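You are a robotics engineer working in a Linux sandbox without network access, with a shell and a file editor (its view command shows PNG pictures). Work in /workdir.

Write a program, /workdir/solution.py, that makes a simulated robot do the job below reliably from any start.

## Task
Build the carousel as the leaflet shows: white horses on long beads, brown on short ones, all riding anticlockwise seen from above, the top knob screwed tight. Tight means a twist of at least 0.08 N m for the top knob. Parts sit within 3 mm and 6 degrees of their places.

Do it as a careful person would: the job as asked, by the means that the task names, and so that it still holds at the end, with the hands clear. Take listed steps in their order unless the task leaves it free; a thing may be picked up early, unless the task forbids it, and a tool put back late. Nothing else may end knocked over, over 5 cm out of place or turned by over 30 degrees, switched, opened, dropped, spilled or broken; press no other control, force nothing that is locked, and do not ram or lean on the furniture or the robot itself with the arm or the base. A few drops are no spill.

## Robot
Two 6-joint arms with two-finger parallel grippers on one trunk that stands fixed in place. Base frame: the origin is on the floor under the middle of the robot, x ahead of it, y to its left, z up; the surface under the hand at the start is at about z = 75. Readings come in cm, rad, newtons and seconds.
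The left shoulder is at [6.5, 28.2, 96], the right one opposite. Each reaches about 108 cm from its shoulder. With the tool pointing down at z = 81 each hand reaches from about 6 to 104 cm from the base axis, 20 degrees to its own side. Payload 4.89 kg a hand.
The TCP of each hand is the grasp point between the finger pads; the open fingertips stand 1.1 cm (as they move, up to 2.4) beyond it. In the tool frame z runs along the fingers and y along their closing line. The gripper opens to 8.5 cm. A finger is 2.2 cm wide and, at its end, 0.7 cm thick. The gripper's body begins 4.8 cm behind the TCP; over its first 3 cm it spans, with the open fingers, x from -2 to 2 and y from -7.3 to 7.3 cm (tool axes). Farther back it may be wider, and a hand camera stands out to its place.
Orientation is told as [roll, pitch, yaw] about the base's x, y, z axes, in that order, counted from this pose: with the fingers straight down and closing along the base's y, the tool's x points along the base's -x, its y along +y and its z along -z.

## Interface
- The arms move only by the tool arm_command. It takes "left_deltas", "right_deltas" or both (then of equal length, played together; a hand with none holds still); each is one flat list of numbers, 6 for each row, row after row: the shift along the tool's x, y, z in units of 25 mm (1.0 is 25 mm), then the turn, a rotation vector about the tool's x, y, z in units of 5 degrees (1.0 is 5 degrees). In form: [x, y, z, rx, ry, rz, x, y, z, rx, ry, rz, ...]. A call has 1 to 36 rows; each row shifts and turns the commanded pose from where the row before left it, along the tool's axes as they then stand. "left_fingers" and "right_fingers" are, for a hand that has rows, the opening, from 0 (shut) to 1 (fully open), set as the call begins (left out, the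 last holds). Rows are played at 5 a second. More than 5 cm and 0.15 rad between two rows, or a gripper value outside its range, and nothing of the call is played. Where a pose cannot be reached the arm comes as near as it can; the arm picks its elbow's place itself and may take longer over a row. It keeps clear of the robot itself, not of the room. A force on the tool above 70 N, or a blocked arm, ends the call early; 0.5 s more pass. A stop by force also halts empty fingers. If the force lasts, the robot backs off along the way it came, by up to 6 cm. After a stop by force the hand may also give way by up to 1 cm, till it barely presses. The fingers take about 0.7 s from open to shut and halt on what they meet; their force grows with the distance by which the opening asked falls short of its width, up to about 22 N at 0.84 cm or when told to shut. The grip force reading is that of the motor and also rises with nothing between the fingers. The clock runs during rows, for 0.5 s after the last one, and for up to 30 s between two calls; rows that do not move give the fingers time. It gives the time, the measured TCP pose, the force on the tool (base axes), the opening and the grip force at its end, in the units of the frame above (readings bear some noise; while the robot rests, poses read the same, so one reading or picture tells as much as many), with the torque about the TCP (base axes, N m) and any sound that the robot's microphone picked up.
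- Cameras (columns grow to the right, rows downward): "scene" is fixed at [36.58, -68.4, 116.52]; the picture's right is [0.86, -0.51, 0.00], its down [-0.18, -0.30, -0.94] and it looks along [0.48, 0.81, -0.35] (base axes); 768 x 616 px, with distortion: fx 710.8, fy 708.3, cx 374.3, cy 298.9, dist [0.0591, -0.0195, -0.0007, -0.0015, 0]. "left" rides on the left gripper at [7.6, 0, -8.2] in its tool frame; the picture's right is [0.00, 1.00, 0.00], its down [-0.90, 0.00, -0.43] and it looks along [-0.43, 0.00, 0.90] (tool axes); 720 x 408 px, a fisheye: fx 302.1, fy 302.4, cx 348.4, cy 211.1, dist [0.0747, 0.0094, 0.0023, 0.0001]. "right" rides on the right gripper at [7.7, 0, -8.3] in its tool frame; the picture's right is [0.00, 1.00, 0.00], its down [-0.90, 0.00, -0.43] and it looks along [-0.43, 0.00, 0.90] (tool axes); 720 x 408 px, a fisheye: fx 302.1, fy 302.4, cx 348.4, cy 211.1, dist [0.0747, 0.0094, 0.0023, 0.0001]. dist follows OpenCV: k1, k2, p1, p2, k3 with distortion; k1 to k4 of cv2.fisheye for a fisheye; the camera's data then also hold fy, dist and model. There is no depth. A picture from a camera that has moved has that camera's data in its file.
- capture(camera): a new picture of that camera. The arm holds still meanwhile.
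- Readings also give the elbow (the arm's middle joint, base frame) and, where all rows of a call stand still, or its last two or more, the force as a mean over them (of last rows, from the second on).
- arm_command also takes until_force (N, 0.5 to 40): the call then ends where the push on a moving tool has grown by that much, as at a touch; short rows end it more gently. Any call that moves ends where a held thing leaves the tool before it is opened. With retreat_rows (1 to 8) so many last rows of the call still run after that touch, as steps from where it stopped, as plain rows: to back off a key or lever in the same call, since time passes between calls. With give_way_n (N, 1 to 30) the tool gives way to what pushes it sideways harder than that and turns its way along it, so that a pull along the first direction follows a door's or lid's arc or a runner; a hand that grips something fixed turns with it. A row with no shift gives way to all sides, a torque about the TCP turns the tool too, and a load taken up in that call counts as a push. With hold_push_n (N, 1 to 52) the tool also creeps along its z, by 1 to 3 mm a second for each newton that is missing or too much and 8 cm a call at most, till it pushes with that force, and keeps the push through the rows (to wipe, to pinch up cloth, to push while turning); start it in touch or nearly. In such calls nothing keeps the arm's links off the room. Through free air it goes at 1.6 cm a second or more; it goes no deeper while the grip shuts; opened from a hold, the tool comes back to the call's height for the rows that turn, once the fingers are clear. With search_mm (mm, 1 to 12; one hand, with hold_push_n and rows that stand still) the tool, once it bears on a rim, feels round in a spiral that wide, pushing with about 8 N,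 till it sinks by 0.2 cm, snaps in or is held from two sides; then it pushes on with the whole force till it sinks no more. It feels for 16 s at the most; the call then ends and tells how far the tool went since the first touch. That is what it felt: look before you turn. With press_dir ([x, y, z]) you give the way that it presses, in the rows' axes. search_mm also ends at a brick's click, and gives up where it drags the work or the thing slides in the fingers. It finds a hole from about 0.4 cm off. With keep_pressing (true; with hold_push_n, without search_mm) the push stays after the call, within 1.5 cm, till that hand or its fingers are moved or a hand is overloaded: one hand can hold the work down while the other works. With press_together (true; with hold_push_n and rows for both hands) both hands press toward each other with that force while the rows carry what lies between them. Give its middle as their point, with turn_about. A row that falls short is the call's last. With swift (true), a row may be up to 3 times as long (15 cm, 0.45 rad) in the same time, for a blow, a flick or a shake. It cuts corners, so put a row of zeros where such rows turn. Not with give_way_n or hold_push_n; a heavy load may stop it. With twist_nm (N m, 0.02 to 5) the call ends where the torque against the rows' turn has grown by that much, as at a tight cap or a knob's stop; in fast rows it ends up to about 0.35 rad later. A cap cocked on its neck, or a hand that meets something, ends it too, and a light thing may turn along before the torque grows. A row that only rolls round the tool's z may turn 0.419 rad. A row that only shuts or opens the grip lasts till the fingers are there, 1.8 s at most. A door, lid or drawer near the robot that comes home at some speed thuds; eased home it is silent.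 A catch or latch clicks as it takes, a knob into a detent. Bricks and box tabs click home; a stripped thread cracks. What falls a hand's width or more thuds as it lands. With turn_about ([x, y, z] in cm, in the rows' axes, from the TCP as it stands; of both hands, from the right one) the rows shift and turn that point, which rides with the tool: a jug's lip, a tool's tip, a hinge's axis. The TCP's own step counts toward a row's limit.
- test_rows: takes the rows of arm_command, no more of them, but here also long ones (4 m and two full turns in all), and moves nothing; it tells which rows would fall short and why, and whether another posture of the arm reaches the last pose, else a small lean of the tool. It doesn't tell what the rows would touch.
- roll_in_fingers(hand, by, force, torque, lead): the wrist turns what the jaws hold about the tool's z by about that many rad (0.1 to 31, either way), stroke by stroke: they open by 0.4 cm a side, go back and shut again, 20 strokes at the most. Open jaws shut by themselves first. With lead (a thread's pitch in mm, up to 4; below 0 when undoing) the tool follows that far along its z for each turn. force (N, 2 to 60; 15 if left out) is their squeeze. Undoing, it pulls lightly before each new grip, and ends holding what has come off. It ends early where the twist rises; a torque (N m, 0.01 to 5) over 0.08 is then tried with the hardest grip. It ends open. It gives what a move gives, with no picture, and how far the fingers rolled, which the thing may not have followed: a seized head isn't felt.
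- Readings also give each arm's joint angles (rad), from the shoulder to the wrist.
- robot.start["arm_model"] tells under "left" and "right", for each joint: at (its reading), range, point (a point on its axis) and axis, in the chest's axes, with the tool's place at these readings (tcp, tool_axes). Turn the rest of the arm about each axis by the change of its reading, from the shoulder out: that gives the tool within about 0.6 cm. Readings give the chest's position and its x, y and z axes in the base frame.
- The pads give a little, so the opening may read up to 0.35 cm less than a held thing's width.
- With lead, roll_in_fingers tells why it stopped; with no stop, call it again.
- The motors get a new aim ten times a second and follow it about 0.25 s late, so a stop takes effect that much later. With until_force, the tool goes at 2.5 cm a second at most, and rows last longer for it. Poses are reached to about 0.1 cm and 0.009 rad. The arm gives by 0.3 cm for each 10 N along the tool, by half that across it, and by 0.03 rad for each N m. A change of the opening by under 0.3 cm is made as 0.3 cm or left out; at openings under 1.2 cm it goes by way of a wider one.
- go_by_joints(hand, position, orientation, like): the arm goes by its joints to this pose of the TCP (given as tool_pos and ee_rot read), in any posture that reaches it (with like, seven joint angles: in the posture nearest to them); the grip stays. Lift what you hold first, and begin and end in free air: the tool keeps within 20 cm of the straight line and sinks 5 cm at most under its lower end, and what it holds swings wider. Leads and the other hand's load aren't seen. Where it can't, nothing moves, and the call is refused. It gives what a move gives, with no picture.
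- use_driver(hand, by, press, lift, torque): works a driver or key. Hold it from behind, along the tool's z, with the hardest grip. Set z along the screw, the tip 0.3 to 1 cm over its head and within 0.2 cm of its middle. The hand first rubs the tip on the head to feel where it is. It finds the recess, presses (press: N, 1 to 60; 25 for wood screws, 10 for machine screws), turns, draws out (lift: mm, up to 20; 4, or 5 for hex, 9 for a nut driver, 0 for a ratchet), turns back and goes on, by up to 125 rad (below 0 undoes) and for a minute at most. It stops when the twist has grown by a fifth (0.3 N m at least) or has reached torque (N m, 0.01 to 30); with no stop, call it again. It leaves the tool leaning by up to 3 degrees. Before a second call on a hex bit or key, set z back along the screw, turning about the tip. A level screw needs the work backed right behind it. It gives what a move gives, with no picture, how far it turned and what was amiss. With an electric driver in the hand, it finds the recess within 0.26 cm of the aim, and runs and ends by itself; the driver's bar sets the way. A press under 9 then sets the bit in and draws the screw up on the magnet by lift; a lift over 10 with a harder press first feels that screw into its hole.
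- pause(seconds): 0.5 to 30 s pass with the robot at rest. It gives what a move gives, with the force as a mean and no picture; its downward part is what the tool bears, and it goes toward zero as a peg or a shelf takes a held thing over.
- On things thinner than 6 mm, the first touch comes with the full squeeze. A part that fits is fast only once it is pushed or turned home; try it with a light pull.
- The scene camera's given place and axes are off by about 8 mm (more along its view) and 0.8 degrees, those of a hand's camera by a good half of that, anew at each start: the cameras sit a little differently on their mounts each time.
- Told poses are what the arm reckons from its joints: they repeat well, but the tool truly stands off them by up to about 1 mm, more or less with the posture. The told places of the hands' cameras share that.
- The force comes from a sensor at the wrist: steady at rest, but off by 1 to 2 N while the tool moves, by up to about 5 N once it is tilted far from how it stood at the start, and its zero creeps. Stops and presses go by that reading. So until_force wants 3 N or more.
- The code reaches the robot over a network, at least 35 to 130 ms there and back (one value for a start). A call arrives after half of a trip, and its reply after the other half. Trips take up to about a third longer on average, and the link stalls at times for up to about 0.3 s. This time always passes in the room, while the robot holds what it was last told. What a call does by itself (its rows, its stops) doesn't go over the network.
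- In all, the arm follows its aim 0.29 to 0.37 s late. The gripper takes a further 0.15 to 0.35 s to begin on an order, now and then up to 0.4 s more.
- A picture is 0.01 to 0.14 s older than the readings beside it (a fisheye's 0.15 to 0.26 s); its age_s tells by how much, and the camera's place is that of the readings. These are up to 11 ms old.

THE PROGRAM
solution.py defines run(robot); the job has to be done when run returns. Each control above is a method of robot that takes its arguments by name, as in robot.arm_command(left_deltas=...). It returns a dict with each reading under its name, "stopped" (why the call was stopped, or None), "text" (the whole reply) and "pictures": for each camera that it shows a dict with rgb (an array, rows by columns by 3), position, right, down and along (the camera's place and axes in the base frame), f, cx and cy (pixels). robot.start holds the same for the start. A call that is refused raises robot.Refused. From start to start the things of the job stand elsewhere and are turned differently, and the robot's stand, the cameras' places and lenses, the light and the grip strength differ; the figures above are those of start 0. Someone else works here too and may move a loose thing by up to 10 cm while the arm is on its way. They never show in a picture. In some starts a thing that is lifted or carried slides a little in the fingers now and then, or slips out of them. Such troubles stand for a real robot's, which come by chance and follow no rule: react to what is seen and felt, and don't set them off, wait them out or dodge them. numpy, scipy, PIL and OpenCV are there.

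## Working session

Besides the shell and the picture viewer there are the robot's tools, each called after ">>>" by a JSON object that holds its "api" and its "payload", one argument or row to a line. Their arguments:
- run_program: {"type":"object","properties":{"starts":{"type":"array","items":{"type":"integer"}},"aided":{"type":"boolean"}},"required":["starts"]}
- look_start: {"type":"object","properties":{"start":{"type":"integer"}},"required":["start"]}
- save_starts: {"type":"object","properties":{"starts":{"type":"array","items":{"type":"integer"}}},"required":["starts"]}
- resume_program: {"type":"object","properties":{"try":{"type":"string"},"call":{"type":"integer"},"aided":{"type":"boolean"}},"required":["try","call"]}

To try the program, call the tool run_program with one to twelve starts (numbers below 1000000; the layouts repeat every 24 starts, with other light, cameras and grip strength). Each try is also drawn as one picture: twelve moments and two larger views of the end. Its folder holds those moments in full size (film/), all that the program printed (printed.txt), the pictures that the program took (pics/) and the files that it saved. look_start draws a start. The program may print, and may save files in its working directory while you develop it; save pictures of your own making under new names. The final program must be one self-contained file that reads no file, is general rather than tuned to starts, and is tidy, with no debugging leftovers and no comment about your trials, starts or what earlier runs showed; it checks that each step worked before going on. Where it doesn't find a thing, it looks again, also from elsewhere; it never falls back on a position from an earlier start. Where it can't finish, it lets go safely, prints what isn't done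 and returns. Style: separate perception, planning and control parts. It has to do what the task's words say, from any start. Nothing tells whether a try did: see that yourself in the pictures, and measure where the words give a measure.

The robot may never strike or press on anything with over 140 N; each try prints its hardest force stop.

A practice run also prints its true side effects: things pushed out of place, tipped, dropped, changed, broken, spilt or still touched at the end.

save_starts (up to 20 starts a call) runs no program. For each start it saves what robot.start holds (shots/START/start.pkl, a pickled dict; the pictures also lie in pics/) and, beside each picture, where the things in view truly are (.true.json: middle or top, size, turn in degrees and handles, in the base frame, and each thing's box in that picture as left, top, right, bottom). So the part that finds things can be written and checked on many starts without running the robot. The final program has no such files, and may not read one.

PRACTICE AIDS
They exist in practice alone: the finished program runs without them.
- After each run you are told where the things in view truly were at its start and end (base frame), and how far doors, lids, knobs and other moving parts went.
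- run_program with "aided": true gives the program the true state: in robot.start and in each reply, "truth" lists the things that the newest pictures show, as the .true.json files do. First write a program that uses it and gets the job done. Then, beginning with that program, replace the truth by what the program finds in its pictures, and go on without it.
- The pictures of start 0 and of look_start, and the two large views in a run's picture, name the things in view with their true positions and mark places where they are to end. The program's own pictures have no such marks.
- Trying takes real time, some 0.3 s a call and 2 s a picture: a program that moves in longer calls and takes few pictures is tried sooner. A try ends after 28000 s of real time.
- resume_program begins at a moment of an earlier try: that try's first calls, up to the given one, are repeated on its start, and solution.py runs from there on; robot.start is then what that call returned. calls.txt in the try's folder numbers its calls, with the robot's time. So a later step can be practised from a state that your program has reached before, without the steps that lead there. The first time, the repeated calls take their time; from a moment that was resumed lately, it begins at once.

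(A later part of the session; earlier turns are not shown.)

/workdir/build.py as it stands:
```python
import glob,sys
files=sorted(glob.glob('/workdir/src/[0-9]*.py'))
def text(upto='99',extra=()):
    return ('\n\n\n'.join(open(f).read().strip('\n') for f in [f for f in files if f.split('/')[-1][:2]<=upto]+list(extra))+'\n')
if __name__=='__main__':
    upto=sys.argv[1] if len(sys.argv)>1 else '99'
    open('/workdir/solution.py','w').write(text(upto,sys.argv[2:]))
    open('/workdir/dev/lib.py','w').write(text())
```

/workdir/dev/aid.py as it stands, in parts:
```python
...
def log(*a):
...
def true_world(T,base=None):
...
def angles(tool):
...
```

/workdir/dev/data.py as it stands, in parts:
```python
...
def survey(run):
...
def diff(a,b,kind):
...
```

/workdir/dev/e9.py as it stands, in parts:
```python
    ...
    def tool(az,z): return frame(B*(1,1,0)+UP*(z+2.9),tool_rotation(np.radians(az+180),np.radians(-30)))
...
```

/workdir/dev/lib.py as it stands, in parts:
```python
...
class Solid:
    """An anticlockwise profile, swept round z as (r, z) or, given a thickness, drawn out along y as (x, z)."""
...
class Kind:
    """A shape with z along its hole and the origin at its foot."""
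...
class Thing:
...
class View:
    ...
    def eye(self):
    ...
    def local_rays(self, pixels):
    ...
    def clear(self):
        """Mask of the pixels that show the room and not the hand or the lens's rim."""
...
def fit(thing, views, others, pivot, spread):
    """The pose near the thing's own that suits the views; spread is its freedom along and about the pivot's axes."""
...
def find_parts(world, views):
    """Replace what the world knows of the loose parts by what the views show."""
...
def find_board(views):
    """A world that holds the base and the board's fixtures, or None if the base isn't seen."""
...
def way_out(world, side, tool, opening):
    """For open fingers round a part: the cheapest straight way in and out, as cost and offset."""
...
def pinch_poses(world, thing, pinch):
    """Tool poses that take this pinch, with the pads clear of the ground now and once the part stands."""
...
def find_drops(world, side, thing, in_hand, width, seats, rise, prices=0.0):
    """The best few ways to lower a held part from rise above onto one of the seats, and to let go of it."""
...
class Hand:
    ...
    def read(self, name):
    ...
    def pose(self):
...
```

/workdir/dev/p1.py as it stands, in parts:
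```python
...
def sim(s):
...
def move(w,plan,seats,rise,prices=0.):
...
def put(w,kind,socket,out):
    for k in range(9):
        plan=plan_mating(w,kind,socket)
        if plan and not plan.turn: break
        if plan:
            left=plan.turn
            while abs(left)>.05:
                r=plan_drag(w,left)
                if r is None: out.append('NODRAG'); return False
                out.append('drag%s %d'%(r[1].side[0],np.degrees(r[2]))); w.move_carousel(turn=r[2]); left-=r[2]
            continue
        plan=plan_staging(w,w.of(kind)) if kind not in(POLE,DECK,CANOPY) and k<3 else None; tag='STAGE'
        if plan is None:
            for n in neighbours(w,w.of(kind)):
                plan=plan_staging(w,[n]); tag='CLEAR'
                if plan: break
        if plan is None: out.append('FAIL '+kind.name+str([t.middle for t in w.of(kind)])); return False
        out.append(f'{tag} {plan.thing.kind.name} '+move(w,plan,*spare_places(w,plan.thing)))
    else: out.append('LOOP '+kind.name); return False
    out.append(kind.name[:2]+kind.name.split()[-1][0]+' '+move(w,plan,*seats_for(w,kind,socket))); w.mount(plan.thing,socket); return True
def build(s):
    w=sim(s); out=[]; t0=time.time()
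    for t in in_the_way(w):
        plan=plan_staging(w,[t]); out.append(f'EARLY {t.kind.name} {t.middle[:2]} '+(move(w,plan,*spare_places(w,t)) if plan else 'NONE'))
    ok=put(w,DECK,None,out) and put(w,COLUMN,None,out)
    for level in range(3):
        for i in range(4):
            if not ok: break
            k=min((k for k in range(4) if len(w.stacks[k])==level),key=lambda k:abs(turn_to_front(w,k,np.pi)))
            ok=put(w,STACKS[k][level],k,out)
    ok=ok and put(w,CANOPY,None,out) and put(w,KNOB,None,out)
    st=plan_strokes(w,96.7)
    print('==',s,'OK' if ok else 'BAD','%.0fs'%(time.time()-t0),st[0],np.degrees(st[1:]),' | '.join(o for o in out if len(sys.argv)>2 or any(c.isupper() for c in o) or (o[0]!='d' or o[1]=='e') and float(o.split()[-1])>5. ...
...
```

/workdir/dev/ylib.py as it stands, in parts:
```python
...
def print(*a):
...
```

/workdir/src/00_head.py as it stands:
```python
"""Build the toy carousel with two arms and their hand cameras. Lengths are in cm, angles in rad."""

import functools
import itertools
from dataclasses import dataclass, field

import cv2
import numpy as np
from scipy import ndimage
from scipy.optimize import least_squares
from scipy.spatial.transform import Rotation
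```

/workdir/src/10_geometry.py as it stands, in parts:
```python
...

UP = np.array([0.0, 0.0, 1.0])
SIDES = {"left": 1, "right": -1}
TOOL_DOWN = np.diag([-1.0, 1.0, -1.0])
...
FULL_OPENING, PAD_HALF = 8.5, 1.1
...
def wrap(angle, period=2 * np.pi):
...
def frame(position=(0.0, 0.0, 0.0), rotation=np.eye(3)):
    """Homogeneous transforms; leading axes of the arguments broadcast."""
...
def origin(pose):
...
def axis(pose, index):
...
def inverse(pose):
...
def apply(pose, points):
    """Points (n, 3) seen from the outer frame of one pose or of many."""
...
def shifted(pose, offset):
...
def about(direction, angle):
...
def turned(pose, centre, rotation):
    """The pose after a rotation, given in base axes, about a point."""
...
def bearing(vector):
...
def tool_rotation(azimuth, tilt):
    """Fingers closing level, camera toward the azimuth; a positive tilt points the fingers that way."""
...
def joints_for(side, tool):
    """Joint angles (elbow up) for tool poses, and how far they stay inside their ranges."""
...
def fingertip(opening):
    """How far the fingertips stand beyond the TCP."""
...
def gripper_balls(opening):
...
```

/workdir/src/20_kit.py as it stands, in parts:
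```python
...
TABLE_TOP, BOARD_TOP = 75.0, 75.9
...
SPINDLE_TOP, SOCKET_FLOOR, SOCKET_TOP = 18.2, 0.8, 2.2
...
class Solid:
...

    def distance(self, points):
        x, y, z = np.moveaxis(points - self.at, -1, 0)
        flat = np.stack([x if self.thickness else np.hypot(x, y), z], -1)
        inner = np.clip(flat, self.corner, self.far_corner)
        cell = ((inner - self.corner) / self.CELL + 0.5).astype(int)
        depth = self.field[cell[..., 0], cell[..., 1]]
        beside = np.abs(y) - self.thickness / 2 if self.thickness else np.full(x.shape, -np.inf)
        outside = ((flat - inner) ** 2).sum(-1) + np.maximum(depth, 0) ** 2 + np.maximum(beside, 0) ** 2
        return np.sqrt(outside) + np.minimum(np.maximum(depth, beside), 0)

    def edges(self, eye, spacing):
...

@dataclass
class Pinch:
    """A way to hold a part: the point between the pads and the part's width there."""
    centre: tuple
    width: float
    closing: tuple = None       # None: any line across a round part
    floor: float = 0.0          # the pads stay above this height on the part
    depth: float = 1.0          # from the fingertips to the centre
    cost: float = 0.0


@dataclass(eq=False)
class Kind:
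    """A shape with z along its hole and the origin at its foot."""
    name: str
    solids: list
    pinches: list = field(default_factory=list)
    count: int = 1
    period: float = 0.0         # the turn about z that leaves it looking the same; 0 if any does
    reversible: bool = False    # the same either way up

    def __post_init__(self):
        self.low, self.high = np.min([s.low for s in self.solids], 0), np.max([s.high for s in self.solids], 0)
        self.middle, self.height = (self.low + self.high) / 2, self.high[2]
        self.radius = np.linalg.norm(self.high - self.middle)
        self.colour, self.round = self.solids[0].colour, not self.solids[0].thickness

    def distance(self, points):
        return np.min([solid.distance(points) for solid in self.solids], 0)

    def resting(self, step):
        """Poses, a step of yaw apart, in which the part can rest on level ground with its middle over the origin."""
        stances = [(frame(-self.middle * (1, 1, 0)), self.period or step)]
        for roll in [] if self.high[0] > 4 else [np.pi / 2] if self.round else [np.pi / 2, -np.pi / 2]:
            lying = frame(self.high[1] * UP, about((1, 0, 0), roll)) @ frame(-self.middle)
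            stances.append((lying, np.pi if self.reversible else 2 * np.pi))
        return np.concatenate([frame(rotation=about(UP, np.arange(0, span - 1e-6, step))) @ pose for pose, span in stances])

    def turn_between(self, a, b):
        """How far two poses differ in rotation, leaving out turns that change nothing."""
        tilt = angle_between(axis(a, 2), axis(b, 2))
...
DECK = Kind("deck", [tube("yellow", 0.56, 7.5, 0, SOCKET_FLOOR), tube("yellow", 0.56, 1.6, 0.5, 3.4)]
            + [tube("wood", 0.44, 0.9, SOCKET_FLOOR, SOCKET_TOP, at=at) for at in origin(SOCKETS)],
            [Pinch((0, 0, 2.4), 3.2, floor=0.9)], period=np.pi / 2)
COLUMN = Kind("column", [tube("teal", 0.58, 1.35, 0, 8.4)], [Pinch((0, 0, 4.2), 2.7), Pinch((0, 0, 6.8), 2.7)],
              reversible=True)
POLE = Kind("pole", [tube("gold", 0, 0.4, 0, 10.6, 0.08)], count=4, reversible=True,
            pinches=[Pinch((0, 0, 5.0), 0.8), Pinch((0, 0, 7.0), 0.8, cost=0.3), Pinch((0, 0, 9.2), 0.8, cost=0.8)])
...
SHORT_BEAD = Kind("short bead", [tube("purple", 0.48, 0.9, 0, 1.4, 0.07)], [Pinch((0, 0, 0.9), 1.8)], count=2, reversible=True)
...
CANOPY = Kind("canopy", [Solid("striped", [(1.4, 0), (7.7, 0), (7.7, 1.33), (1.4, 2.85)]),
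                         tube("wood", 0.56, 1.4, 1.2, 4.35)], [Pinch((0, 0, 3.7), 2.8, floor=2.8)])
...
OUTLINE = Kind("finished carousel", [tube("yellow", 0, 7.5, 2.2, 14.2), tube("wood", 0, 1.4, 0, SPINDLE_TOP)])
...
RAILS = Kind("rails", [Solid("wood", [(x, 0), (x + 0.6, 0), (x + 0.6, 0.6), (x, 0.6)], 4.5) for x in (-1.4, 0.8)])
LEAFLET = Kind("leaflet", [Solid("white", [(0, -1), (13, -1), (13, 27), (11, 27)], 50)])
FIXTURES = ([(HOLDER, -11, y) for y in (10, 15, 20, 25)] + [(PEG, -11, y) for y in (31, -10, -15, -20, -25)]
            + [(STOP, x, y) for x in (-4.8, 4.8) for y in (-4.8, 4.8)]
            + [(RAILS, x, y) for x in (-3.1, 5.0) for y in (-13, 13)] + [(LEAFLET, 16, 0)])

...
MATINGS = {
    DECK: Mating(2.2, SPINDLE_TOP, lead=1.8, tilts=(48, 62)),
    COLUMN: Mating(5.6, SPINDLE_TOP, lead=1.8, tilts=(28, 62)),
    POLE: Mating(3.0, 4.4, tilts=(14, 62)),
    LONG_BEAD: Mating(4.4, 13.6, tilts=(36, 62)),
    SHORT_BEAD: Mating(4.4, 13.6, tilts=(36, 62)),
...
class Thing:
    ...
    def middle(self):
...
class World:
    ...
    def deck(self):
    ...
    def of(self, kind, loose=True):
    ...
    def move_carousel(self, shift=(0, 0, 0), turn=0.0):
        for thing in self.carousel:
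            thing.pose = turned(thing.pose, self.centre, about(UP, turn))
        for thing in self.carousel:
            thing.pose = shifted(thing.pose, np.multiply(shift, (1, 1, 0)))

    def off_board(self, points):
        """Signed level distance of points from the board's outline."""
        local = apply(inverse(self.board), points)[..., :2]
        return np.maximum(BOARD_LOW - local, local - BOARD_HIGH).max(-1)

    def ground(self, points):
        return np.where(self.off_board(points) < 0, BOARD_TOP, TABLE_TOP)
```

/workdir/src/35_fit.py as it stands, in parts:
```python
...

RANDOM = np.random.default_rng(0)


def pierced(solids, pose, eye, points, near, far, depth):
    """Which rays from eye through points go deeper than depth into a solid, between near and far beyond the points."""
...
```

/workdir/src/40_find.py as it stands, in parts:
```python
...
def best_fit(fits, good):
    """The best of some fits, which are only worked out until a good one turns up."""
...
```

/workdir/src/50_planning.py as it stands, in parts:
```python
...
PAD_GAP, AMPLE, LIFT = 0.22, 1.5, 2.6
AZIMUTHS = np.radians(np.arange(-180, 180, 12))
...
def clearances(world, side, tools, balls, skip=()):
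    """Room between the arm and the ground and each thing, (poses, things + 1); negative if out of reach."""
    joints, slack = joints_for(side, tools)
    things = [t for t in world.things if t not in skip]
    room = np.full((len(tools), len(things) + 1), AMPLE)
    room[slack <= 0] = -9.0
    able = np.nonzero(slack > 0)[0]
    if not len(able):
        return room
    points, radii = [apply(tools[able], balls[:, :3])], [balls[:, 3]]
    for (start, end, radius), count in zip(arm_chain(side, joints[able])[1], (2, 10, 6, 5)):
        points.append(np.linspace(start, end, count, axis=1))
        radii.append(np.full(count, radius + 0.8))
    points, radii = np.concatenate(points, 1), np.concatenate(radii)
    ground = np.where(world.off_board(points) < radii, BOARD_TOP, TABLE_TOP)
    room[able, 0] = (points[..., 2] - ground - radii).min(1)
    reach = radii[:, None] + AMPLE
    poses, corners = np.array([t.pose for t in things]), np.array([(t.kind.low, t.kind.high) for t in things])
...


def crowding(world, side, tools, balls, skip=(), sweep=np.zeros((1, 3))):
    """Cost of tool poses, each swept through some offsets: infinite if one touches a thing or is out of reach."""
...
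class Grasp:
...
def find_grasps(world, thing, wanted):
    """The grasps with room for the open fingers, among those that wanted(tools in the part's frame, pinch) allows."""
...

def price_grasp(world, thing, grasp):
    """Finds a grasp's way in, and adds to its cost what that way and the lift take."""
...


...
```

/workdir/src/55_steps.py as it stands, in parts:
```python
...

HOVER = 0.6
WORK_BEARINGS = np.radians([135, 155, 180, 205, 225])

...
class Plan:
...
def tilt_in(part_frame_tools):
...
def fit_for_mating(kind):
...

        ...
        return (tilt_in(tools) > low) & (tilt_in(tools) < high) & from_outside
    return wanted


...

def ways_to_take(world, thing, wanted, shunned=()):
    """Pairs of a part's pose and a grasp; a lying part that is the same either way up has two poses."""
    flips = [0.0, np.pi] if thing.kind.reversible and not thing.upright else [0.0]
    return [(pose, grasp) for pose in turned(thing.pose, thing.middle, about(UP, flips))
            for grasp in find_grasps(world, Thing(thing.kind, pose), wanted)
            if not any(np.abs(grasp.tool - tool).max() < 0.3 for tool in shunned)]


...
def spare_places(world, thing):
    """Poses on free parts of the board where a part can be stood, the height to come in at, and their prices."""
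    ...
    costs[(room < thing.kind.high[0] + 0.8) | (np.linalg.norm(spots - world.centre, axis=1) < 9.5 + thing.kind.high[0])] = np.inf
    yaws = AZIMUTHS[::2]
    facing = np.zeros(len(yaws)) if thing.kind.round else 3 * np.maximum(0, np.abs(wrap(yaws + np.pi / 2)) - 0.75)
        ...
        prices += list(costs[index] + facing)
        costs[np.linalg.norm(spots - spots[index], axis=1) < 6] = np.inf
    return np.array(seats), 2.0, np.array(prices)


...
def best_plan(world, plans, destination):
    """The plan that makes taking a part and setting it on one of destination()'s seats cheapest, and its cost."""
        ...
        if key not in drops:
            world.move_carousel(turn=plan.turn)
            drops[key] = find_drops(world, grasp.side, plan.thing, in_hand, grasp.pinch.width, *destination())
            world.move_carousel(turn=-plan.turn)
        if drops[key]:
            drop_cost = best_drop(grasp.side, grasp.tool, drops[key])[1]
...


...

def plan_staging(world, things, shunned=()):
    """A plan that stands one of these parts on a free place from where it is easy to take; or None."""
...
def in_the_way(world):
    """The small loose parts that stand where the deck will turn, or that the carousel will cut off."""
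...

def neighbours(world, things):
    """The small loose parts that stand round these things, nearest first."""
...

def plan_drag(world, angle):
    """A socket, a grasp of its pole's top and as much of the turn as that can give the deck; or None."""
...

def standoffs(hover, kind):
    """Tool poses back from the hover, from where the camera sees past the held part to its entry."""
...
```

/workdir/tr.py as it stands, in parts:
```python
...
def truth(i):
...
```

View /workdir/v/a.png

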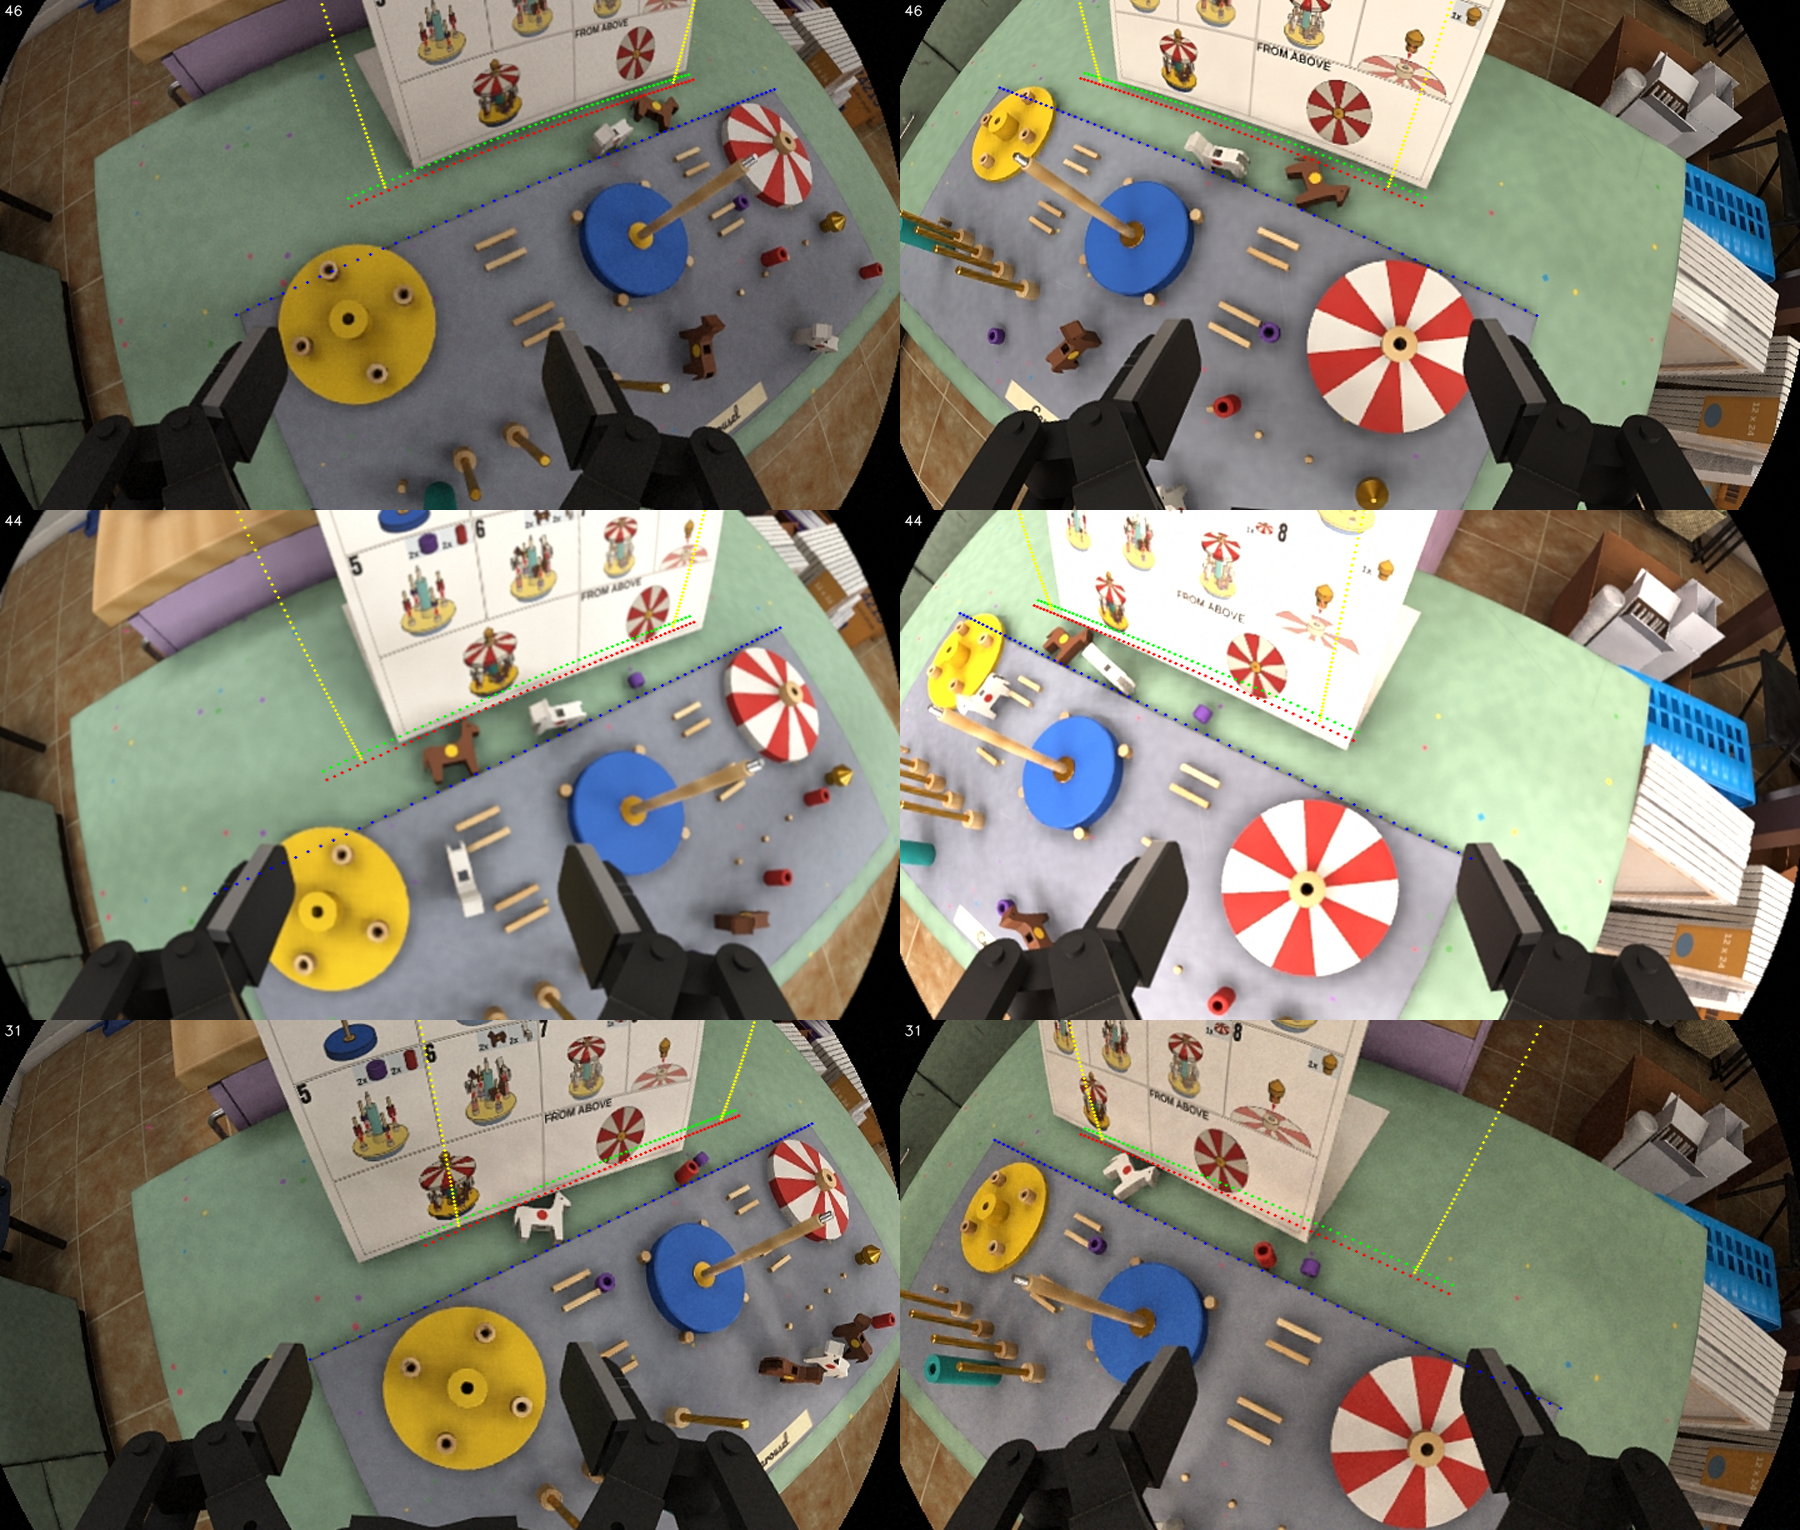

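```bash
cd /workdir/dev; export OMP_NUM_THREADS=1; cat > l2.py <<'EOF'
from data import *
def tri(V,px):
    A=np.zeros((3,3)); b=np.zeros(3)
    for v,p in zip(V,px):
        d=v.camera[:3,:3]@v.local_rays(np.array(p,float)/1.25); M=np.eye(3)-np.outer(d,d); A+=M; b+=M@v.eye
    return np.linalg.solve(A,b)
C={46:(((415,168),(222,80)),((689,72),(527,187))),44:(((397,230),(157,96)),((703,118),(448,238))),31:(((359,241),(152,94)),((681,130),(412,222)))}
for s,c in C.items():
    V,m=survey(f'012_start{s}'); w=true_world(truth(s%24))
    P=[tri((V[3],V[8]),p) for p in c]; print(s,w.centre,P,np.linalg.norm(P[0]-P[1]))
    for W in (42,):
      K=Kind('l',[Solid('white',[(0,0),(.3,0),(.3,29.7),(0,29.7)],W)])
      t=Thing(K,frame((P[0]+P[1])/2,about(UP,bearing(P[0]-P[1])-np.pi/2)@about((0,1,0),np.radians(20))))
      for sp in (1,.4):
        r=fit(t,V,[],frame(origin(t.pose)),sp*np.array([.5,.5,.5,.005,.08,.02])); t.pose=r.pose
        print(W,r,origin(r.pose),np.degrees(Rotation.from_matrix(r.pose[:3,:3]).as_euler('xyz')))
EOF
python l2.py
```

```text
46 [90.  -0.5 75.9] [array([107.35,  16.68,  75.09]), array([107.41, -25.28,  75.68])] 41.96941429386164
42 [sup 0.91 n 969] [107.33  -4.22  75.42] [ 0.07 29.28  1.02]
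42 [sup 0.91 n 966] [107.32  -4.22  75.43] [ 0.07 29.39  1.03]
44 [85.   4.5 75.9] [array([101.06,  21.54,  77.31]), array([ 99.63, -20.47,  75.74])] 42.060222048926924
42 [sup 0.65 n 1200] [100.44   0.43  75.35] [-0.13 30.02 -2.29]
42 [sup 0.65 n 1204] [100.45   0.43  75.33] [-0.11 29.99 -2.27]
31 [85.  -5.5 75.9] [array([101.95,  26.31,  75.83]), array([ 99.76, -15.88,  74.84])] 42.25473185910455
42 [sup 0.90 n 1150] [100.78   5.51  75.3 ] [-0.09 29.32 -3.75]
42 [sup 0.90 n 1150] [100.77   5.52  75.32] [-0.04 29.42 -3.73]
```

```bash
cd /workdir; python - <<'EOF'
p='src/20_kit.py'; s=open(p).read()
s=s.replace('''LEAFLET = Kind("leaflet", [Solid("white", [(0, -1), (13, -1), (13, 27), (11, 27)], 50)])''','''SHEET = Kind("sheet", [Solid("white", [(0, -0.55), (0.26, -0.7), (14.9, 25.15), (14.64, 25.3)], 42)])
LEAFLET = Kind("leaflet on its stand", [Solid("white", [(-0.1, -1), (16, -1), (16, 25.5), (14.6, 25.5), (-0.1, -0.5)], 43)])''')
s=s.replace('[(LEAFLET, 16, 0)])','[(LEAFLET, 15, 0)])')
s=s.replace('''    def distance(self, points):
        return np.min([solid.distance(points) for solid in self.solids], 0)

    def resting''','''    def distance(self, points):
        return np.min([solid.distance(points) for solid in self.solids], 0)

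    @functools.cached_property
    def skin(self):
        """Points strewn over the surface."""
        points = RANDOM.uniform(self.low - 0.05, self.high + 0.05, (60000, 3))
        return points[np.abs(self.distance(points)) < 0.04][:900]

    def resting''')
s=s.replace('''    def ground(self, points):
        return np.where(self.off_board(points) < 0, BOARD_TOP, TABLE_TOP)''','''    def ground(self, points):
        """The height of what a loose part would rest on at these points."""
        radius, top = (7.5, MATINGS[DECK].seat + SOCKET_FLOOR) if self.of(DECK, loose=False) else (6.0, 1.85)
        on_carousel = np.linalg.norm((points - self.centre)[..., :2], axis=-1) < radius
        return np.where(self.off_board(points) < 0, BOARD_TOP + top * on_carousel, TABLE_TOP)''')
open(p,'w').write(s)

p='src/35_fit.py'; s=open(p).read()
s=s.replace('RANDOM = np.random.default_rng(0)\n\n\n','')
open(p,'w').write(s)
p='src/10_geometry.py'; s=open(p).read()
s=s.replace('UP = np.array([0.0, 0.0, 1.0])\n','RANDOM = np.random.default_rng(0)\nUP = np.array([0.0, 0.0, 1.0])\n')
open(p,'w').write(s)

p='src/40_find.py'; s=open(p).read()
s+='''

def find_leaflet(world, views):
    """Move the world's leaflet to where the views show it."""
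    leaflet = world.of(LEAFLET, loose=False)[0]
    views = sorted(views, key=lambda view: np.linalg.norm(view.eye - origin(leaflet.pose)))[:4]
    guesses = [leaflet.pose @ frame((0, y, 0)) for y in (0, -4, 4, -8, 8, -12, 12)]
    result = best_fit((fit(Thing(SHEET, pose), views, [], pose, np.array([1.2, 1.5, 0, 0, 0, 0.04])) for pose in guesses), good=0.85)
    log("leaflet", result, origin(result.pose), np.degrees(bearing(axis(result.pose, 0))))  # DEV
    if result.support > 0.35:
        leaflet.pose = result.pose
'''
open(p,'w').write(s)

p='src/50_planning.py'; s=open(p).read()
s=s.replace('''    ground = np.where(world.off_board(points) < radii, BOARD_TOP, TABLE_TOP)
    room[able, 0] = (points[..., 2] - ground - radii).min(1)
''','''    beside, above = world.off_board(points), points[..., 2] - BOARD_TOP
    to_board = np.where((beside > 0) & (above > 0), np.hypot(beside, above), np.maximum(beside, above))
    room[able, 0] = (np.minimum(to_board, points[..., 2] - TABLE_TOP) - radii).min(1)
''')
s=s.replace('''def price_grasp(''','''def close_on(thing, tips):
    """For pads whose ends are at these poses: the tool centred on the part, the width held, and the grip's flaws."""
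    local = apply(inverse(tips) @ thing.pose, thing.kind.skin).astype(np.float32)
    between = (np.abs(local[..., 0]) < PAD_HALF) & (local[..., 2] < 0) & (local[..., 2] > -3.6)
    contacts = []
    for sign in (1, -1):
        outward = np.where(between, sign * local[..., 1], -9.0)
        touching = between & (outward > outward.max(1, keepdims=True) - 0.08)
        contacts.append((local * touching[..., None]).sum(1) / np.maximum(1, touching.sum(1))[:, None])
    contacts = np.array(contacts)
    span, centre = contacts[0] - contacts[1], contacts.mean(0)
    widths = np.clip(span[:, 1] + 0.05, 0.5, 8.0)
    hold = np.minimum(PAD_HALF - np.abs(contacts[..., 0]), -contacts[..., 2]).min(0)
    flaws = 6 * np.maximum(0, 0.55 - hold) + 12 * (span[:, 0] ** 2 + span[:, 2] ** 2) / widths ** 2 + 5 * np.maximum(0, widths - 6.8)
    tools = tips @ frame(centre * (0, 1, 0) - fingertip(widths)[:, None] * UP)
    return tools, widths, apply(inverse(thing.pose) @ tips, centre[:, None])[:, 0], flaws


def search_grasps(world, thing, side):
    """Grasps of any make for a part in an awkward place, found by trial and refinement."""
    def tips_of(trials):
        lean = about(UP, trials[:, 0]) @ about((1, 0, 0), trials[:, 2])
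        return frame(thing.middle + trials[:, 3:], lean @ tool_rotation(0.0, trials[:, 1]))

    scale = np.array([1.0, 0.6, 0.25, *[0.45 * thing.kind.radius] * 3])
    trials = RANDOM.normal(size=(30000, 6)) * scale * (9, 1, 1, 1, 1, 1)
    for blur in (0.2, 0.15, 0.1, 0.06, 0.0):
        tips = tips_of(trials)
        slack = joints_for(side, shifted(tips @ frame(-2 * UP), np.array([[0 * UP], [(LIFT + 1) * UP]])))[1].min(0)
        kept = np.nonzero((slack > 0.02) & (tips[:, 2, 3] > world.ground(origin(tips)) + 0.3))[0][:3000]
        tools, widths, centres, flaws = close_on(thing, tips[kept])
        costs, openings = np.full(len(kept), np.inf), np.round(2 * widths + 2.4) / 2
        for opening in np.unique(openings[flaws < 3]):
            rows = np.nonzero((openings == opening) & (flaws < 3))[0][:150]
            room = clearances(world, side, tools[rows], gripper_balls(min(opening, FULL_OPENING))).min(1)
            costs[rows] = flaws[rows] + 6 * np.maximum(0, 0.45 - room) + np.exp(-slack[kept[rows]] / 0.04)
        elite = np.argsort(costs)[:min(40, np.isfinite(costs).sum())]
        best = trials[kept[elite]]
        trials = np.concatenate([best] + [best + blur * scale * RANDOM.normal(size=best.shape) for _ in range(15)])
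    grasps = [Grasp(side, Pinch(tuple(centres[i]), widths[i]), tools[i], openings[i], 1 + flaws[i]) for i in elite if flaws[i] < 1.5]
    for grasp in grasps:
        grasp.cost += crowding(world, side, grasp.tool[None], gripper_balls(grasp.opening))[0]
    return [grasp for grasp in grasps if grasp.cost < np.inf]


def price_grasp(''')
open(p,'w').write(s)

p='src/55_steps.py'; s=open(p).read()
s=s.replace('''def ways_to_take(world, thing, wanted, shunned=()):
    """Pairs of a part's pose and a grasp; a lying part that is the same either way up has two poses."""
    flips = [0.0, np.pi] if thing.kind.reversible and not thing.upright else [0.0]
    return [(pose, grasp) for pose in turned(thing.pose, thing.middle, about(UP, flips))
            for grasp in find_grasps(world, Thing(thing.kind, pose), wanted)
            if not any(np.abs(grasp.tool - tool).max() < 0.3 for tool in shunned)]
''','''def ways_to_take(world, thing, wanted=None, shunned=()):
    """Pairs of a part's pose and a grasp; a lying part that is the same either way up has two poses."""
    flips = [0.0, np.pi] if thing.kind.reversible and not thing.upright else [0.0]
    ways = []
    for pose in turned(thing.pose, thing.middle, about(UP, flips)):
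        posed = Thing(thing.kind, pose)
        grasps = find_grasps(world, posed, wanted) if wanted else [g for side in SIDES for g in search_grasps(world, posed, side)]
        ways += [(pose, grasp) for grasp in grasps if not any(np.abs(grasp.tool - tool).max() < 0.3 for tool in shunned)]
    return ways
''')
a=s.index('    yaws = AZIMUTHS[::2]'); b=s.index('        costs[np.linalg.norm(spots - spots[index]')
s=s[:a]+'''    stances = thing.kind.resting(np.radians(24))
    if thing.kind.round:
        stances = np.concatenate([frame(rotation=about(UP, AZIMUTHS[::2])), stances[1:]])
    stances = stances[(stances[:, 2, 2] > 0.9) | (not thing.upright and not thing.kind.round)]
    askew = np.maximum(0, np.abs(wrap(bearing(axis(stances, 0)) + np.pi / 2)) - 0.75) * (not thing.kind.round)
    facing = np.where(stances[:, 2, 2] > 0.9, 3 * askew, 6.0)
    seats, prices = [], []
    for _ in range(7):
        index = costs.argmin()
        seats += list(shifted(stances, spots[index]))
        prices += list(costs[index] + facing)
'''+s[b:]
a=s.index('def plan_staging'); b=s.index('def neighbours')
s=s[:a]+'''def plan_staging(world, thing, shunned=()):
    """A plan that sets a part down on a free place, from where it is easy to take; or None."""
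    places, options = spare_places(world, thing), []
    for wanted in (fit_for_standing, None):
        plans = [Plan(thing, pose, grasp) for pose, grasp in ways_to_take(world, thing, wanted, shunned)]
        options.append(best_plan(world, plans, lambda: places))
        if options[-1][0] and options[-1][0].cost < AWKWARD:
            break
    return min(options, key=lambda option: option[1])[0]


def ease_of_taking(world, thing):
    """The cost of a part's cheapest plain grasp."""
    cost = np.inf
    for grasp in sorted((grasp for _, grasp in ways_to_take(world, thing, fit_for_standing)), key=lambda grasp: grasp.cost):
        if grasp.cost < cost - 0.2:
            cost = min(cost, price_grasp(world, thing, grasp))
    return cost


def plan_clearing(world, shunned=()):
    """A plan that moves a part which is where the deck will turn, or which the carousel will cut off; or None."""
    outline = Thing(OUTLINE, world.base.pose, loose=False)
    for thing in [t for t in world.things if t.loose and t.kind not in (POLE, DECK, CANOPY)]:
        under = outline.distance(apply(thing.pose, thing.kind.skin)).min() < 0.3
        if under or thing.middle[0] > world.centre[0] and np.linalg.norm(thing.middle - world.centre) < 24:
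            world.things.append(outline)
            later = np.inf if under else ease_of_taking(world, thing)
            world.things.remove(outline)
            plan = plan_staging(world, thing, shunned) if later > AWKWARD else None
            if plan and plan.cost < later - 0.5:
                return plan
    return None


'''+s[b:]
s=s.replace('HOVER = 0.6\n','HOVER, AWKWARD = 0.6, 2.5\n')
open(p,'w').write(s)

p='dev/p1.py'; s=open(p).read()
s=s.replace("plan=plan_staging(w,w.of(kind)) if kind not in(POLE,DECK,CANOPY) and k<3 else None","plan=min(filter(None,[plan_staging(w,t) for t in w.of(kind)]),key=lambda p:p.cost,default=None) if kind not in(POLE,DECK,CANOPY) and k<4 else None")
s=s.replace("plan_staging(w,[n])","plan_staging(w,n)")
s=s.replace('''    for t in in_the_way(w):
        plan=plan_staging(w,[t]); out.append(f'EARLY {t.kind.name} {t.middle[:2]} '+(move(w,plan,*spare_places(w,t)) if plan else 'NONE'))
    ok=put(w,DECK,None,out) and put(w,COLUMN,None,out)
''','''    def clear():
        for i in range(6):
            plan=plan_clearing(w)
            if not plan: break
            t=plan.thing; out.append(f'EARLY {t.kind.name} {t.middle[:2]} w{plan.grasp.pinch.width:.1f} '+move(w,plan,*spare_places(w,t)))
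    clear(); ok=put(w,DECK,None,out); clear(); ok=ok and put(w,COLUMN,None,out)
''')
s=s.replace("    return w\ndef move","    w.of(LEAFLET,False)[0].pose=frame((w.centre[0]+15.8,0,75.9))\n    return w\ndef move")
open(p,'w').write(s)
EOF
python build.py; cd dev; export OMP_NUM_THREADS=1; cat > l3.py <<'EOF'
from data import *
lib.log=print
for s in (25,31,35,38,42,43,44,46):
    V,m=survey(f'012_start{s}'); w=true_world(truth(s%24)); t=time.time(); find_leaflet(w,V); print(s,w.centre,time.time()-t)
EOF
(python l3.py > /tmp/a0.txt 2>&1 &) ; python p1.py 22,13,16,20,21,2,4,5,7,8; cat /tmp/a0.txt
```

```text
== 22 OK 13s right [ 80. -25.] EARLY white horse [103.4 -14.7] w5.6 r(-5, 50)>(-13, 50) 3.5 11.0 | EARLY white horse [101.2  -4.4] w2.2 r(55, 45)>(-116, 45) 2.0 4.1 | STAGE white horse l(126, -45)>(-138, 45) 0.8 3.1 drags 12
== 13 OK 12s left [ 35. -80.] EARLY white horse [103.3  -5.7] w2.5 r(-9, 36)>(-32, 36) 2.2 2.8 | EARLY short bead [101.    7.8] w1.9 l(167, -33)>(179, -33) 3.7 6.7 | STAGE brown horse l(132, 0)>(-120, 0) 0.1 0.6 | STAGE brown horse r(-135, -15)>(132, -15) 0.3 0.9 drags 11
== 16 OK 9s left [ 55. -80.] EARLY white horse [98.5 13.1] w2.3 l(31, 27)>(-177, 27) 1.3 3.5 | STAGE white horse l(60, 0)>(60, 0) 0.1 1.3 drags 6
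== 20 BAD 17s left [ 55. -80.] EARLY white horse [96.5  6.5] w2.4 l(28, 23)>(-169, 23) 1.5 3.0 | EARLY brown horse [98.2 17.1] w5.2 l(171, -24)>(-137, 66) 3.8 6.5 | FAIL short bead[array([96.8, -5.6, 75.9])] drags 3
== 21 OK 11s right [ 80. -25.] EARLY brown horse [103.1   3.3] w1.9 l(13, 31)>(126, 31) 1.8 3.4 | STAGE white horse r(-175, -15)>(-120, -15) 0.7 1.3 drags 13
== 2 OK 14s right [ 80. -25.] EARLY white horse [101.3 -12.8] w2.2 r(-151, -45)>(59, -45) 1.3 3.1 | EARLY brown horse [101.3   5.8] w2.3 l(-52, 35)>(-51, 35) 1.8 2.9 drags 12
== 4 OK 13s left [ 55. -80.] EARLY brown horse [ 96.8 -10.1] w2.3 l(-11, 42)>(111, 42) 1.6 3.7 drags 8
== 5 OK 14s right [ 80. -25.] EARLY white horse [101.6  12. ] w1.8 l(-176, -22)>(41, -22) 1.6 3.6 | STAGE brown horse r(83, 0)>(-96, 0) 0.2 0.8 drags 13
== 7 OK 12s right [ 80. -60.] EARLY white horse [98.5  7. ] w1.9 l(173, -33)>(-139, 59) 2.5 4.7 | EARLY long bead [ 96.2 -12.8] w1.8 r(-180, -30)>(-169, -30) 0.6 2.2 | EARLY short bead [ 97.1 -17.2] w1.8 r(-174, -38)>(12, 52) 0.9 5.1 drags 7
== 8 OK 14s right [ 80. -40.] EARLY white horse [103.5  -5.5] w6.7 r(7, 44)>(-132, 44) 2.3 4.2 | STAGE brown horse r(-145, -38)>(-120, -38) 0.4 1.5 drags 13
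leaflet [sup 0.87 n 781] [101.39   6.27  75.9 ] -1.8669396137950627
25 [85.  -0.5 75.9] 0.6577095985412598
leaflet [sup 0.93 n 558] [100.79   5.5   75.9 ] -3.692088136276174
31 [85.  -5.5 75.9] 0.8666892051696777
leaflet [sup 0.91 n 695] [105.94   5.75  75.9 ] -0.5143346840359114
35 [90.  -5.5 75.9] 0.7514057159423828
leaflet [sup 0.78 n 673] [107.34   3.47  75.9 ] -3.7665663717612934
38 [90.   4.5 75.9] 1.1835532188415527
leaflet [sup 0.89 n 546] [107.14  10.11  75.9 ] 0.6065787680219041
42 [90.   9.5 75.9] 0.2348344326019287
leaflet [sup 0.91 n 748] [103.13  -5.8   75.9 ] 1.1784148489465498
43 [85.  -5.5 75.9] 0.30095410346984863
leaflet [sup 0.61 n 839] [100.47   0.45  75.9 ] -2.2826705724437155
44 [85.   4.5 75.9] 1.1875157356262207
leaflet [sup 0.93 n 668] [107.36  -4.23  75.9 ] 0.9577970787927392
46 [90.  -0.5 75.9] 0.2749593257904053
```

```bash
cd /workdir; python - <<'EOF'
p='src/55_steps.py'; s=open(p).read()
a=s.index('def plan_drag'); b=s.index('def standoffs')
s=s[:a]+'''@dataclass
class Drag:
    """A turn of the deck by the top of one of its poles."""
    socket: int
    grasp: Grasp
    angle: float
    follow: float           # the share of the turn that the hand, and with it the pole, makes too


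def drag_poses(world, socket, tool, angles, follow):
    twisted = turned(tool, origin(world.socket(socket)), about(UP, (follow - 1) * angles))
    return turned(twisted, world.centre, about(UP, angles))


def plan_drag(world, angle):
    """A drag that gives the deck as much of a turn as one grasp can, or None."""
    pinch = POLE.pinches[-1]
    opening = pinch.width + 1.5
    for share in (1.0, 0.5, 0.34, 0.2):
        steps, options = angle * share * np.linspace(0, 1, 7), []
        for (socket, stack), side, follow in itertools.product(enumerate(world.stacks), SIDES, (1.0, 0.5, 0.0)):
            if not stack or len(stack) == 3 and follow < 1:
                continue
            tools = pinch_poses(world, stack[0], pinch)
            tools = tools[np.isin(np.round(tilt_in(inverse(stack[0].pose) @ tools)), (30, 45))]
            arcs = drag_poses(world, socket, tools[:, None], steps, follow)
            joints, slack = joints_for(side, shifted(arcs[:, :, None], np.array([0 * UP, 4 * UP])))
            arcs = arcs[(slack.min((1, 2)) > 0.04) & (np.abs(np.diff(joints, axis=1)).max((1, 2, 3)) < 1.0)]
            costs = np.zeros(len(arcs))
            for index, step in enumerate(steps):
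                with world.turned_by(step):
                    costs = np.maximum(costs, crowding(world, side, arcs[:, index], gripper_balls(opening)))
            options += [(Drag(socket, Grasp(side, pinch, arc[0], opening, cost + 0.3 * len(stack)), steps[-1], follow), arc[-1])
                        for arc, cost in zip(arcs, costs) if cost < AWKWARD + 1 / share]
        for drag, end in sorted(options, key=lambda option: option[0].grasp.cost):
            cost, drag.grasp.way = way_out(world, drag.grasp.side, drag.grasp.tool, opening)
            with world.turned_by(drag.angle):
                if cost + way_out(world, drag.grasp.side, end, opening)[0] < np.inf:
                    return drag
    return None


'''+s[b:]
s=s.replace('''            world.move_carousel(turn=plan.turn)
            drops[key] = find_drops(world, grasp.side, plan.thing, in_hand, grasp.pinch.width, *destination())
            world.move_carousel(turn=-plan.turn)
''','''            with world.turned_by(plan.turn):
                drops[key] = find_drops(world, grasp.side, plan.thing, in_hand, grasp.pinch.width, *destination())
''')
open(p,'w').write(s)
p='src/20_kit.py'; s=open(p).read()
s=s.replace('''    def off_board(''','''    @contextlib.contextmanager
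    def turned_by(self, turn):
        """For a while, the world as it would be after a turn of the deck."""
        self.move_carousel(turn=turn)
        yield
        self.move_carousel(turn=-turn)

    def off_board(''')
s=s.replace('''        for thing in self.carousel:
            thing.pose = turned(thing.pose, self.centre, about(UP, turn))
        for thing in self.carousel:
            thing.pose = shifted(thing.pose, np.multiply(shift, (1, 1, 0)))
''','''        motion = shifted(turned(np.eye(4), self.centre, about(UP, turn)), np.multiply(shift, (1, 1, 0)))
        for thing in self.carousel:
            thing.pose = motion @ thing.pose
''')
open(p,'w').write(s)
p='src/00_head.py'; s=open(p).read(); s=s.replace('import functools','import contextlib\nimport functools'); open(p,'w').write(s)
p='dev/p1.py'; s=open(p).read()
s=s.replace("(r[1].side[0],np.degrees(r[2]))); w.move_carousel(turn=r[2]); left-=r[2]","(r.grasp.side[0]+str(r.follow),np.degrees(r.angle))); w.move_carousel(turn=r.angle); left-=r.angle")
open(p,'w').write(s)
EOF
python build.py; cd dev; export OMP_NUM_THREADS=1; cat > p4.py <<'EOF'
from p1 import *
V,m=survey('012_start44'); w=find_board(V); find_leaflet(w,V); find_parts(w,V)
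for t in w.of(SHORT_BEAD): print(t.middle,t.pose[:3,2])
for t in sim(20).of(SHORT_BEAD): print(t.middle,t.pose[:3,2])
t=max(w.of(SHORT_BEAD),key=lambda t:t.middle[0])
for side in SIDES:
    G=search_grasps(w,t,side); print([(angles(g.tool),round(g.pinch.width,1),round(g.cost,1),round(price_grasp(w,t,g),1)) for g in G[:8]])
print([(angles(g.tool),round(price_grasp(w,t,g),1)) for g in find_grasps(w,t,fit_for_standing)])
print(plan_staging(w,t))
EOF
python p4.py & python p1.py 22,21 v; wait
```

```text
== 22 OK 15s right [ 80. -25.] EARLY white horse [103.4 -14.7] w5.6 r(-5, 50)>(-13, 50) 3.5 11.0 | EARLY white horse [101.2  -4.4] w2.2 r(55, 45)>(-116, 45) 2.0 4.1 | ded l(-24, 50)>(-63, 50) 0.5 1.6 | coc l(-24, 30)>(-34, 30) 0.2 0.7 | pop l(-24, 30)>(-36, 30) 0.2 0.5 | pop l(-24, 30)>(6, 30) 0.2 1.3 | dragl0.0 81 | pop l(-36, 30)>(-33, 30) 0.2 0.5 | dragl0.0 89 | pop l(-36, 30)>(-33, 30) 0.2 0.5 | shb l(-36, 38)>(-34, 38) 0.7 2.3 | lob r(168, 38)>(33, 38) 0.5 2.2 | dragl0.0 90 | lob r(120, 38)>(1, 38) 0.8 2.6 | dragl0.0 90 | shb r(96, 38)>(3, 38) 1.1 3.2 | brh l(67, 45)>(-45, 45) 1.5 2.9 | whh r(18, 50)>(45, 50) 0.8 1.5 | dragr0.0 -90 | brh r(135, 50)>(45, 50) 0.9 1.8 | STAGE white horse l(126, -45)>(-138, 45) 0.8 3.1 | dragr0.0 -90 | whh r(42, 50)>(45, 50) 0.8 1.5 | cac r(24, 30)>(39, 30) 0.5 1.2 | knk r(-24, 30)>(3, 30) 0.3 0.8 drags 6
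[96.75 -5.4  75.91] [ 0.99 -0.14  0.  ]
[68.46  4.64 76.6 ] [0. 0. 1.]
[96.8 -5.6 75.9] [-0.99  0.1   0.  ]
[68.5  4.7 76.6] [0. 0. 1.]
[((-6, 38), np.float64(1.9), np.float64(3.1), np.float64(3.1))]
[((-7, 37), np.float64(1.9), np.float64(3.2), np.float64(3.2)), ((-3, 40), np.float64(1.9), np.float64(3.2), np.float64(3.2)), ((-8, 37), np.float64(1.9), np.float64(3.2), np.float64(3.2))]
[]
Plan(thing=Thing(kind=Kind(name='short bead', solids=[<lib.Solid object at 0x7ff77ceb8f30>], pinches=[Pinch(centre=(0, 0, 0.9), width=1.8, closing=None, floor=0.0, depth=1.0, cost=0.0)], count=2, period=0.0, reversible=True), pose=array([[ 0.14, -0.  ,  0.99, 96.05],
       [ 0.99,  0.  , -0.14, -5.3 ],
       [-0.  ,  1.  ,  0.  , 75.91],
       [ 0.  ,  0.  ,  0.  ,  1.  ]]), loose=True), pose=array([[-0.14,  0.  , -0.99, 97.44],
       [-0.99, -0.  ,  0.14, -5.5 ],
       [-0.  ,  1.  ,  0.  , 75.91],
       [ 0.  ,  0.  ,  0.  ,  1.  ]]), grasp=Grasp(side='right', pinch=Pinch(centre=(np.float64(0.0015238310862938642), np.float64(0.08741350029127957), np.float64(0.872511841631342)), width=np.float64(1.8566138338159632), closing=None, floor=0.0, depth=1.0, cost=0.0), tool=array([[-0.82,  0.15,  0.56, 95.94],
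       [ 0.14,  0.99, -0.05, -5.37],
       [-0.56,  0.04, -0.83, 78.19],
       [ 0.  ,  0.  ,  0.  ,  1.  ]]), opening=np.float64(3.0), cost=np.float64(3.39707824358241), way=array([-1.31,  0.12,  4.3 ])), turn=0.0)
== 21 OK 16s right [ 80. -25.] EARLY brown horse [103.1   3.3] w2.3 l(152, -40)>(-71, -40) 1.9 3.1 | ded l(-24, 50)>(10, 50) 0.5 2.1 | coc l(-24, 30)>(-35, 30) 0.2 0.7 | pop l(-24, 30)>(-36, 30) 0.2 0.5 | dragr0.0 45 | pop l(-24, 30)>(-33, 30) 0.2 0.5 | dragl0.0 -90 | pop l(-36, 30)>(-3, 30) 0.2 1.2 | dragl0.0 -90 | pop l(-36, 30)>(-3, 30) 0.2 1.2 | lob l(12, 38)>(3, 38) 0.6 1.9 | shb r(24, 38)>(35, 38) 0.9 2.4 | dragl0.0 89 | shb r(-12, 38)>(4, 38) 1.4 3.0 | dragl0.0 89 | lob r(-12, 38)>(3, 38) 0.9 2.2 | STAGE white horse r(76, 0)>(84, 0) 0.1 0.4 | STAGE white horse r(84, 0)>(84, 0) 0.1 0.3 | STAGE white horse r(84, 0)>(84, 0) 0.1 0.3 | STAGE white horse r(84, 0)>(84, 0) 0.1 0.3 | CLEAR brown horse l(60, 0)>(84, 0) 0.1 0.5 | whh l(-6, 50)>(-45, 50) 1.1 2.5 | brh r(-6, 50)>(45, 50) 1.0 2.4 | STAGE white horse r(-175, -15)>(-120, -15) 0.7 1.3 | dragr0.0 -90 | whh r(-30, 50)>(45, 50) 1.0 2.4 | dragr0.0 -110 | brh l(14, 50)>(25, 50) 0.8 1.9 | cac r(24, 30)>(37, 30) 0.5 1.2 | knk r(-168, -30)>(-5, 60) 0.7 1.6 drags 7
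```

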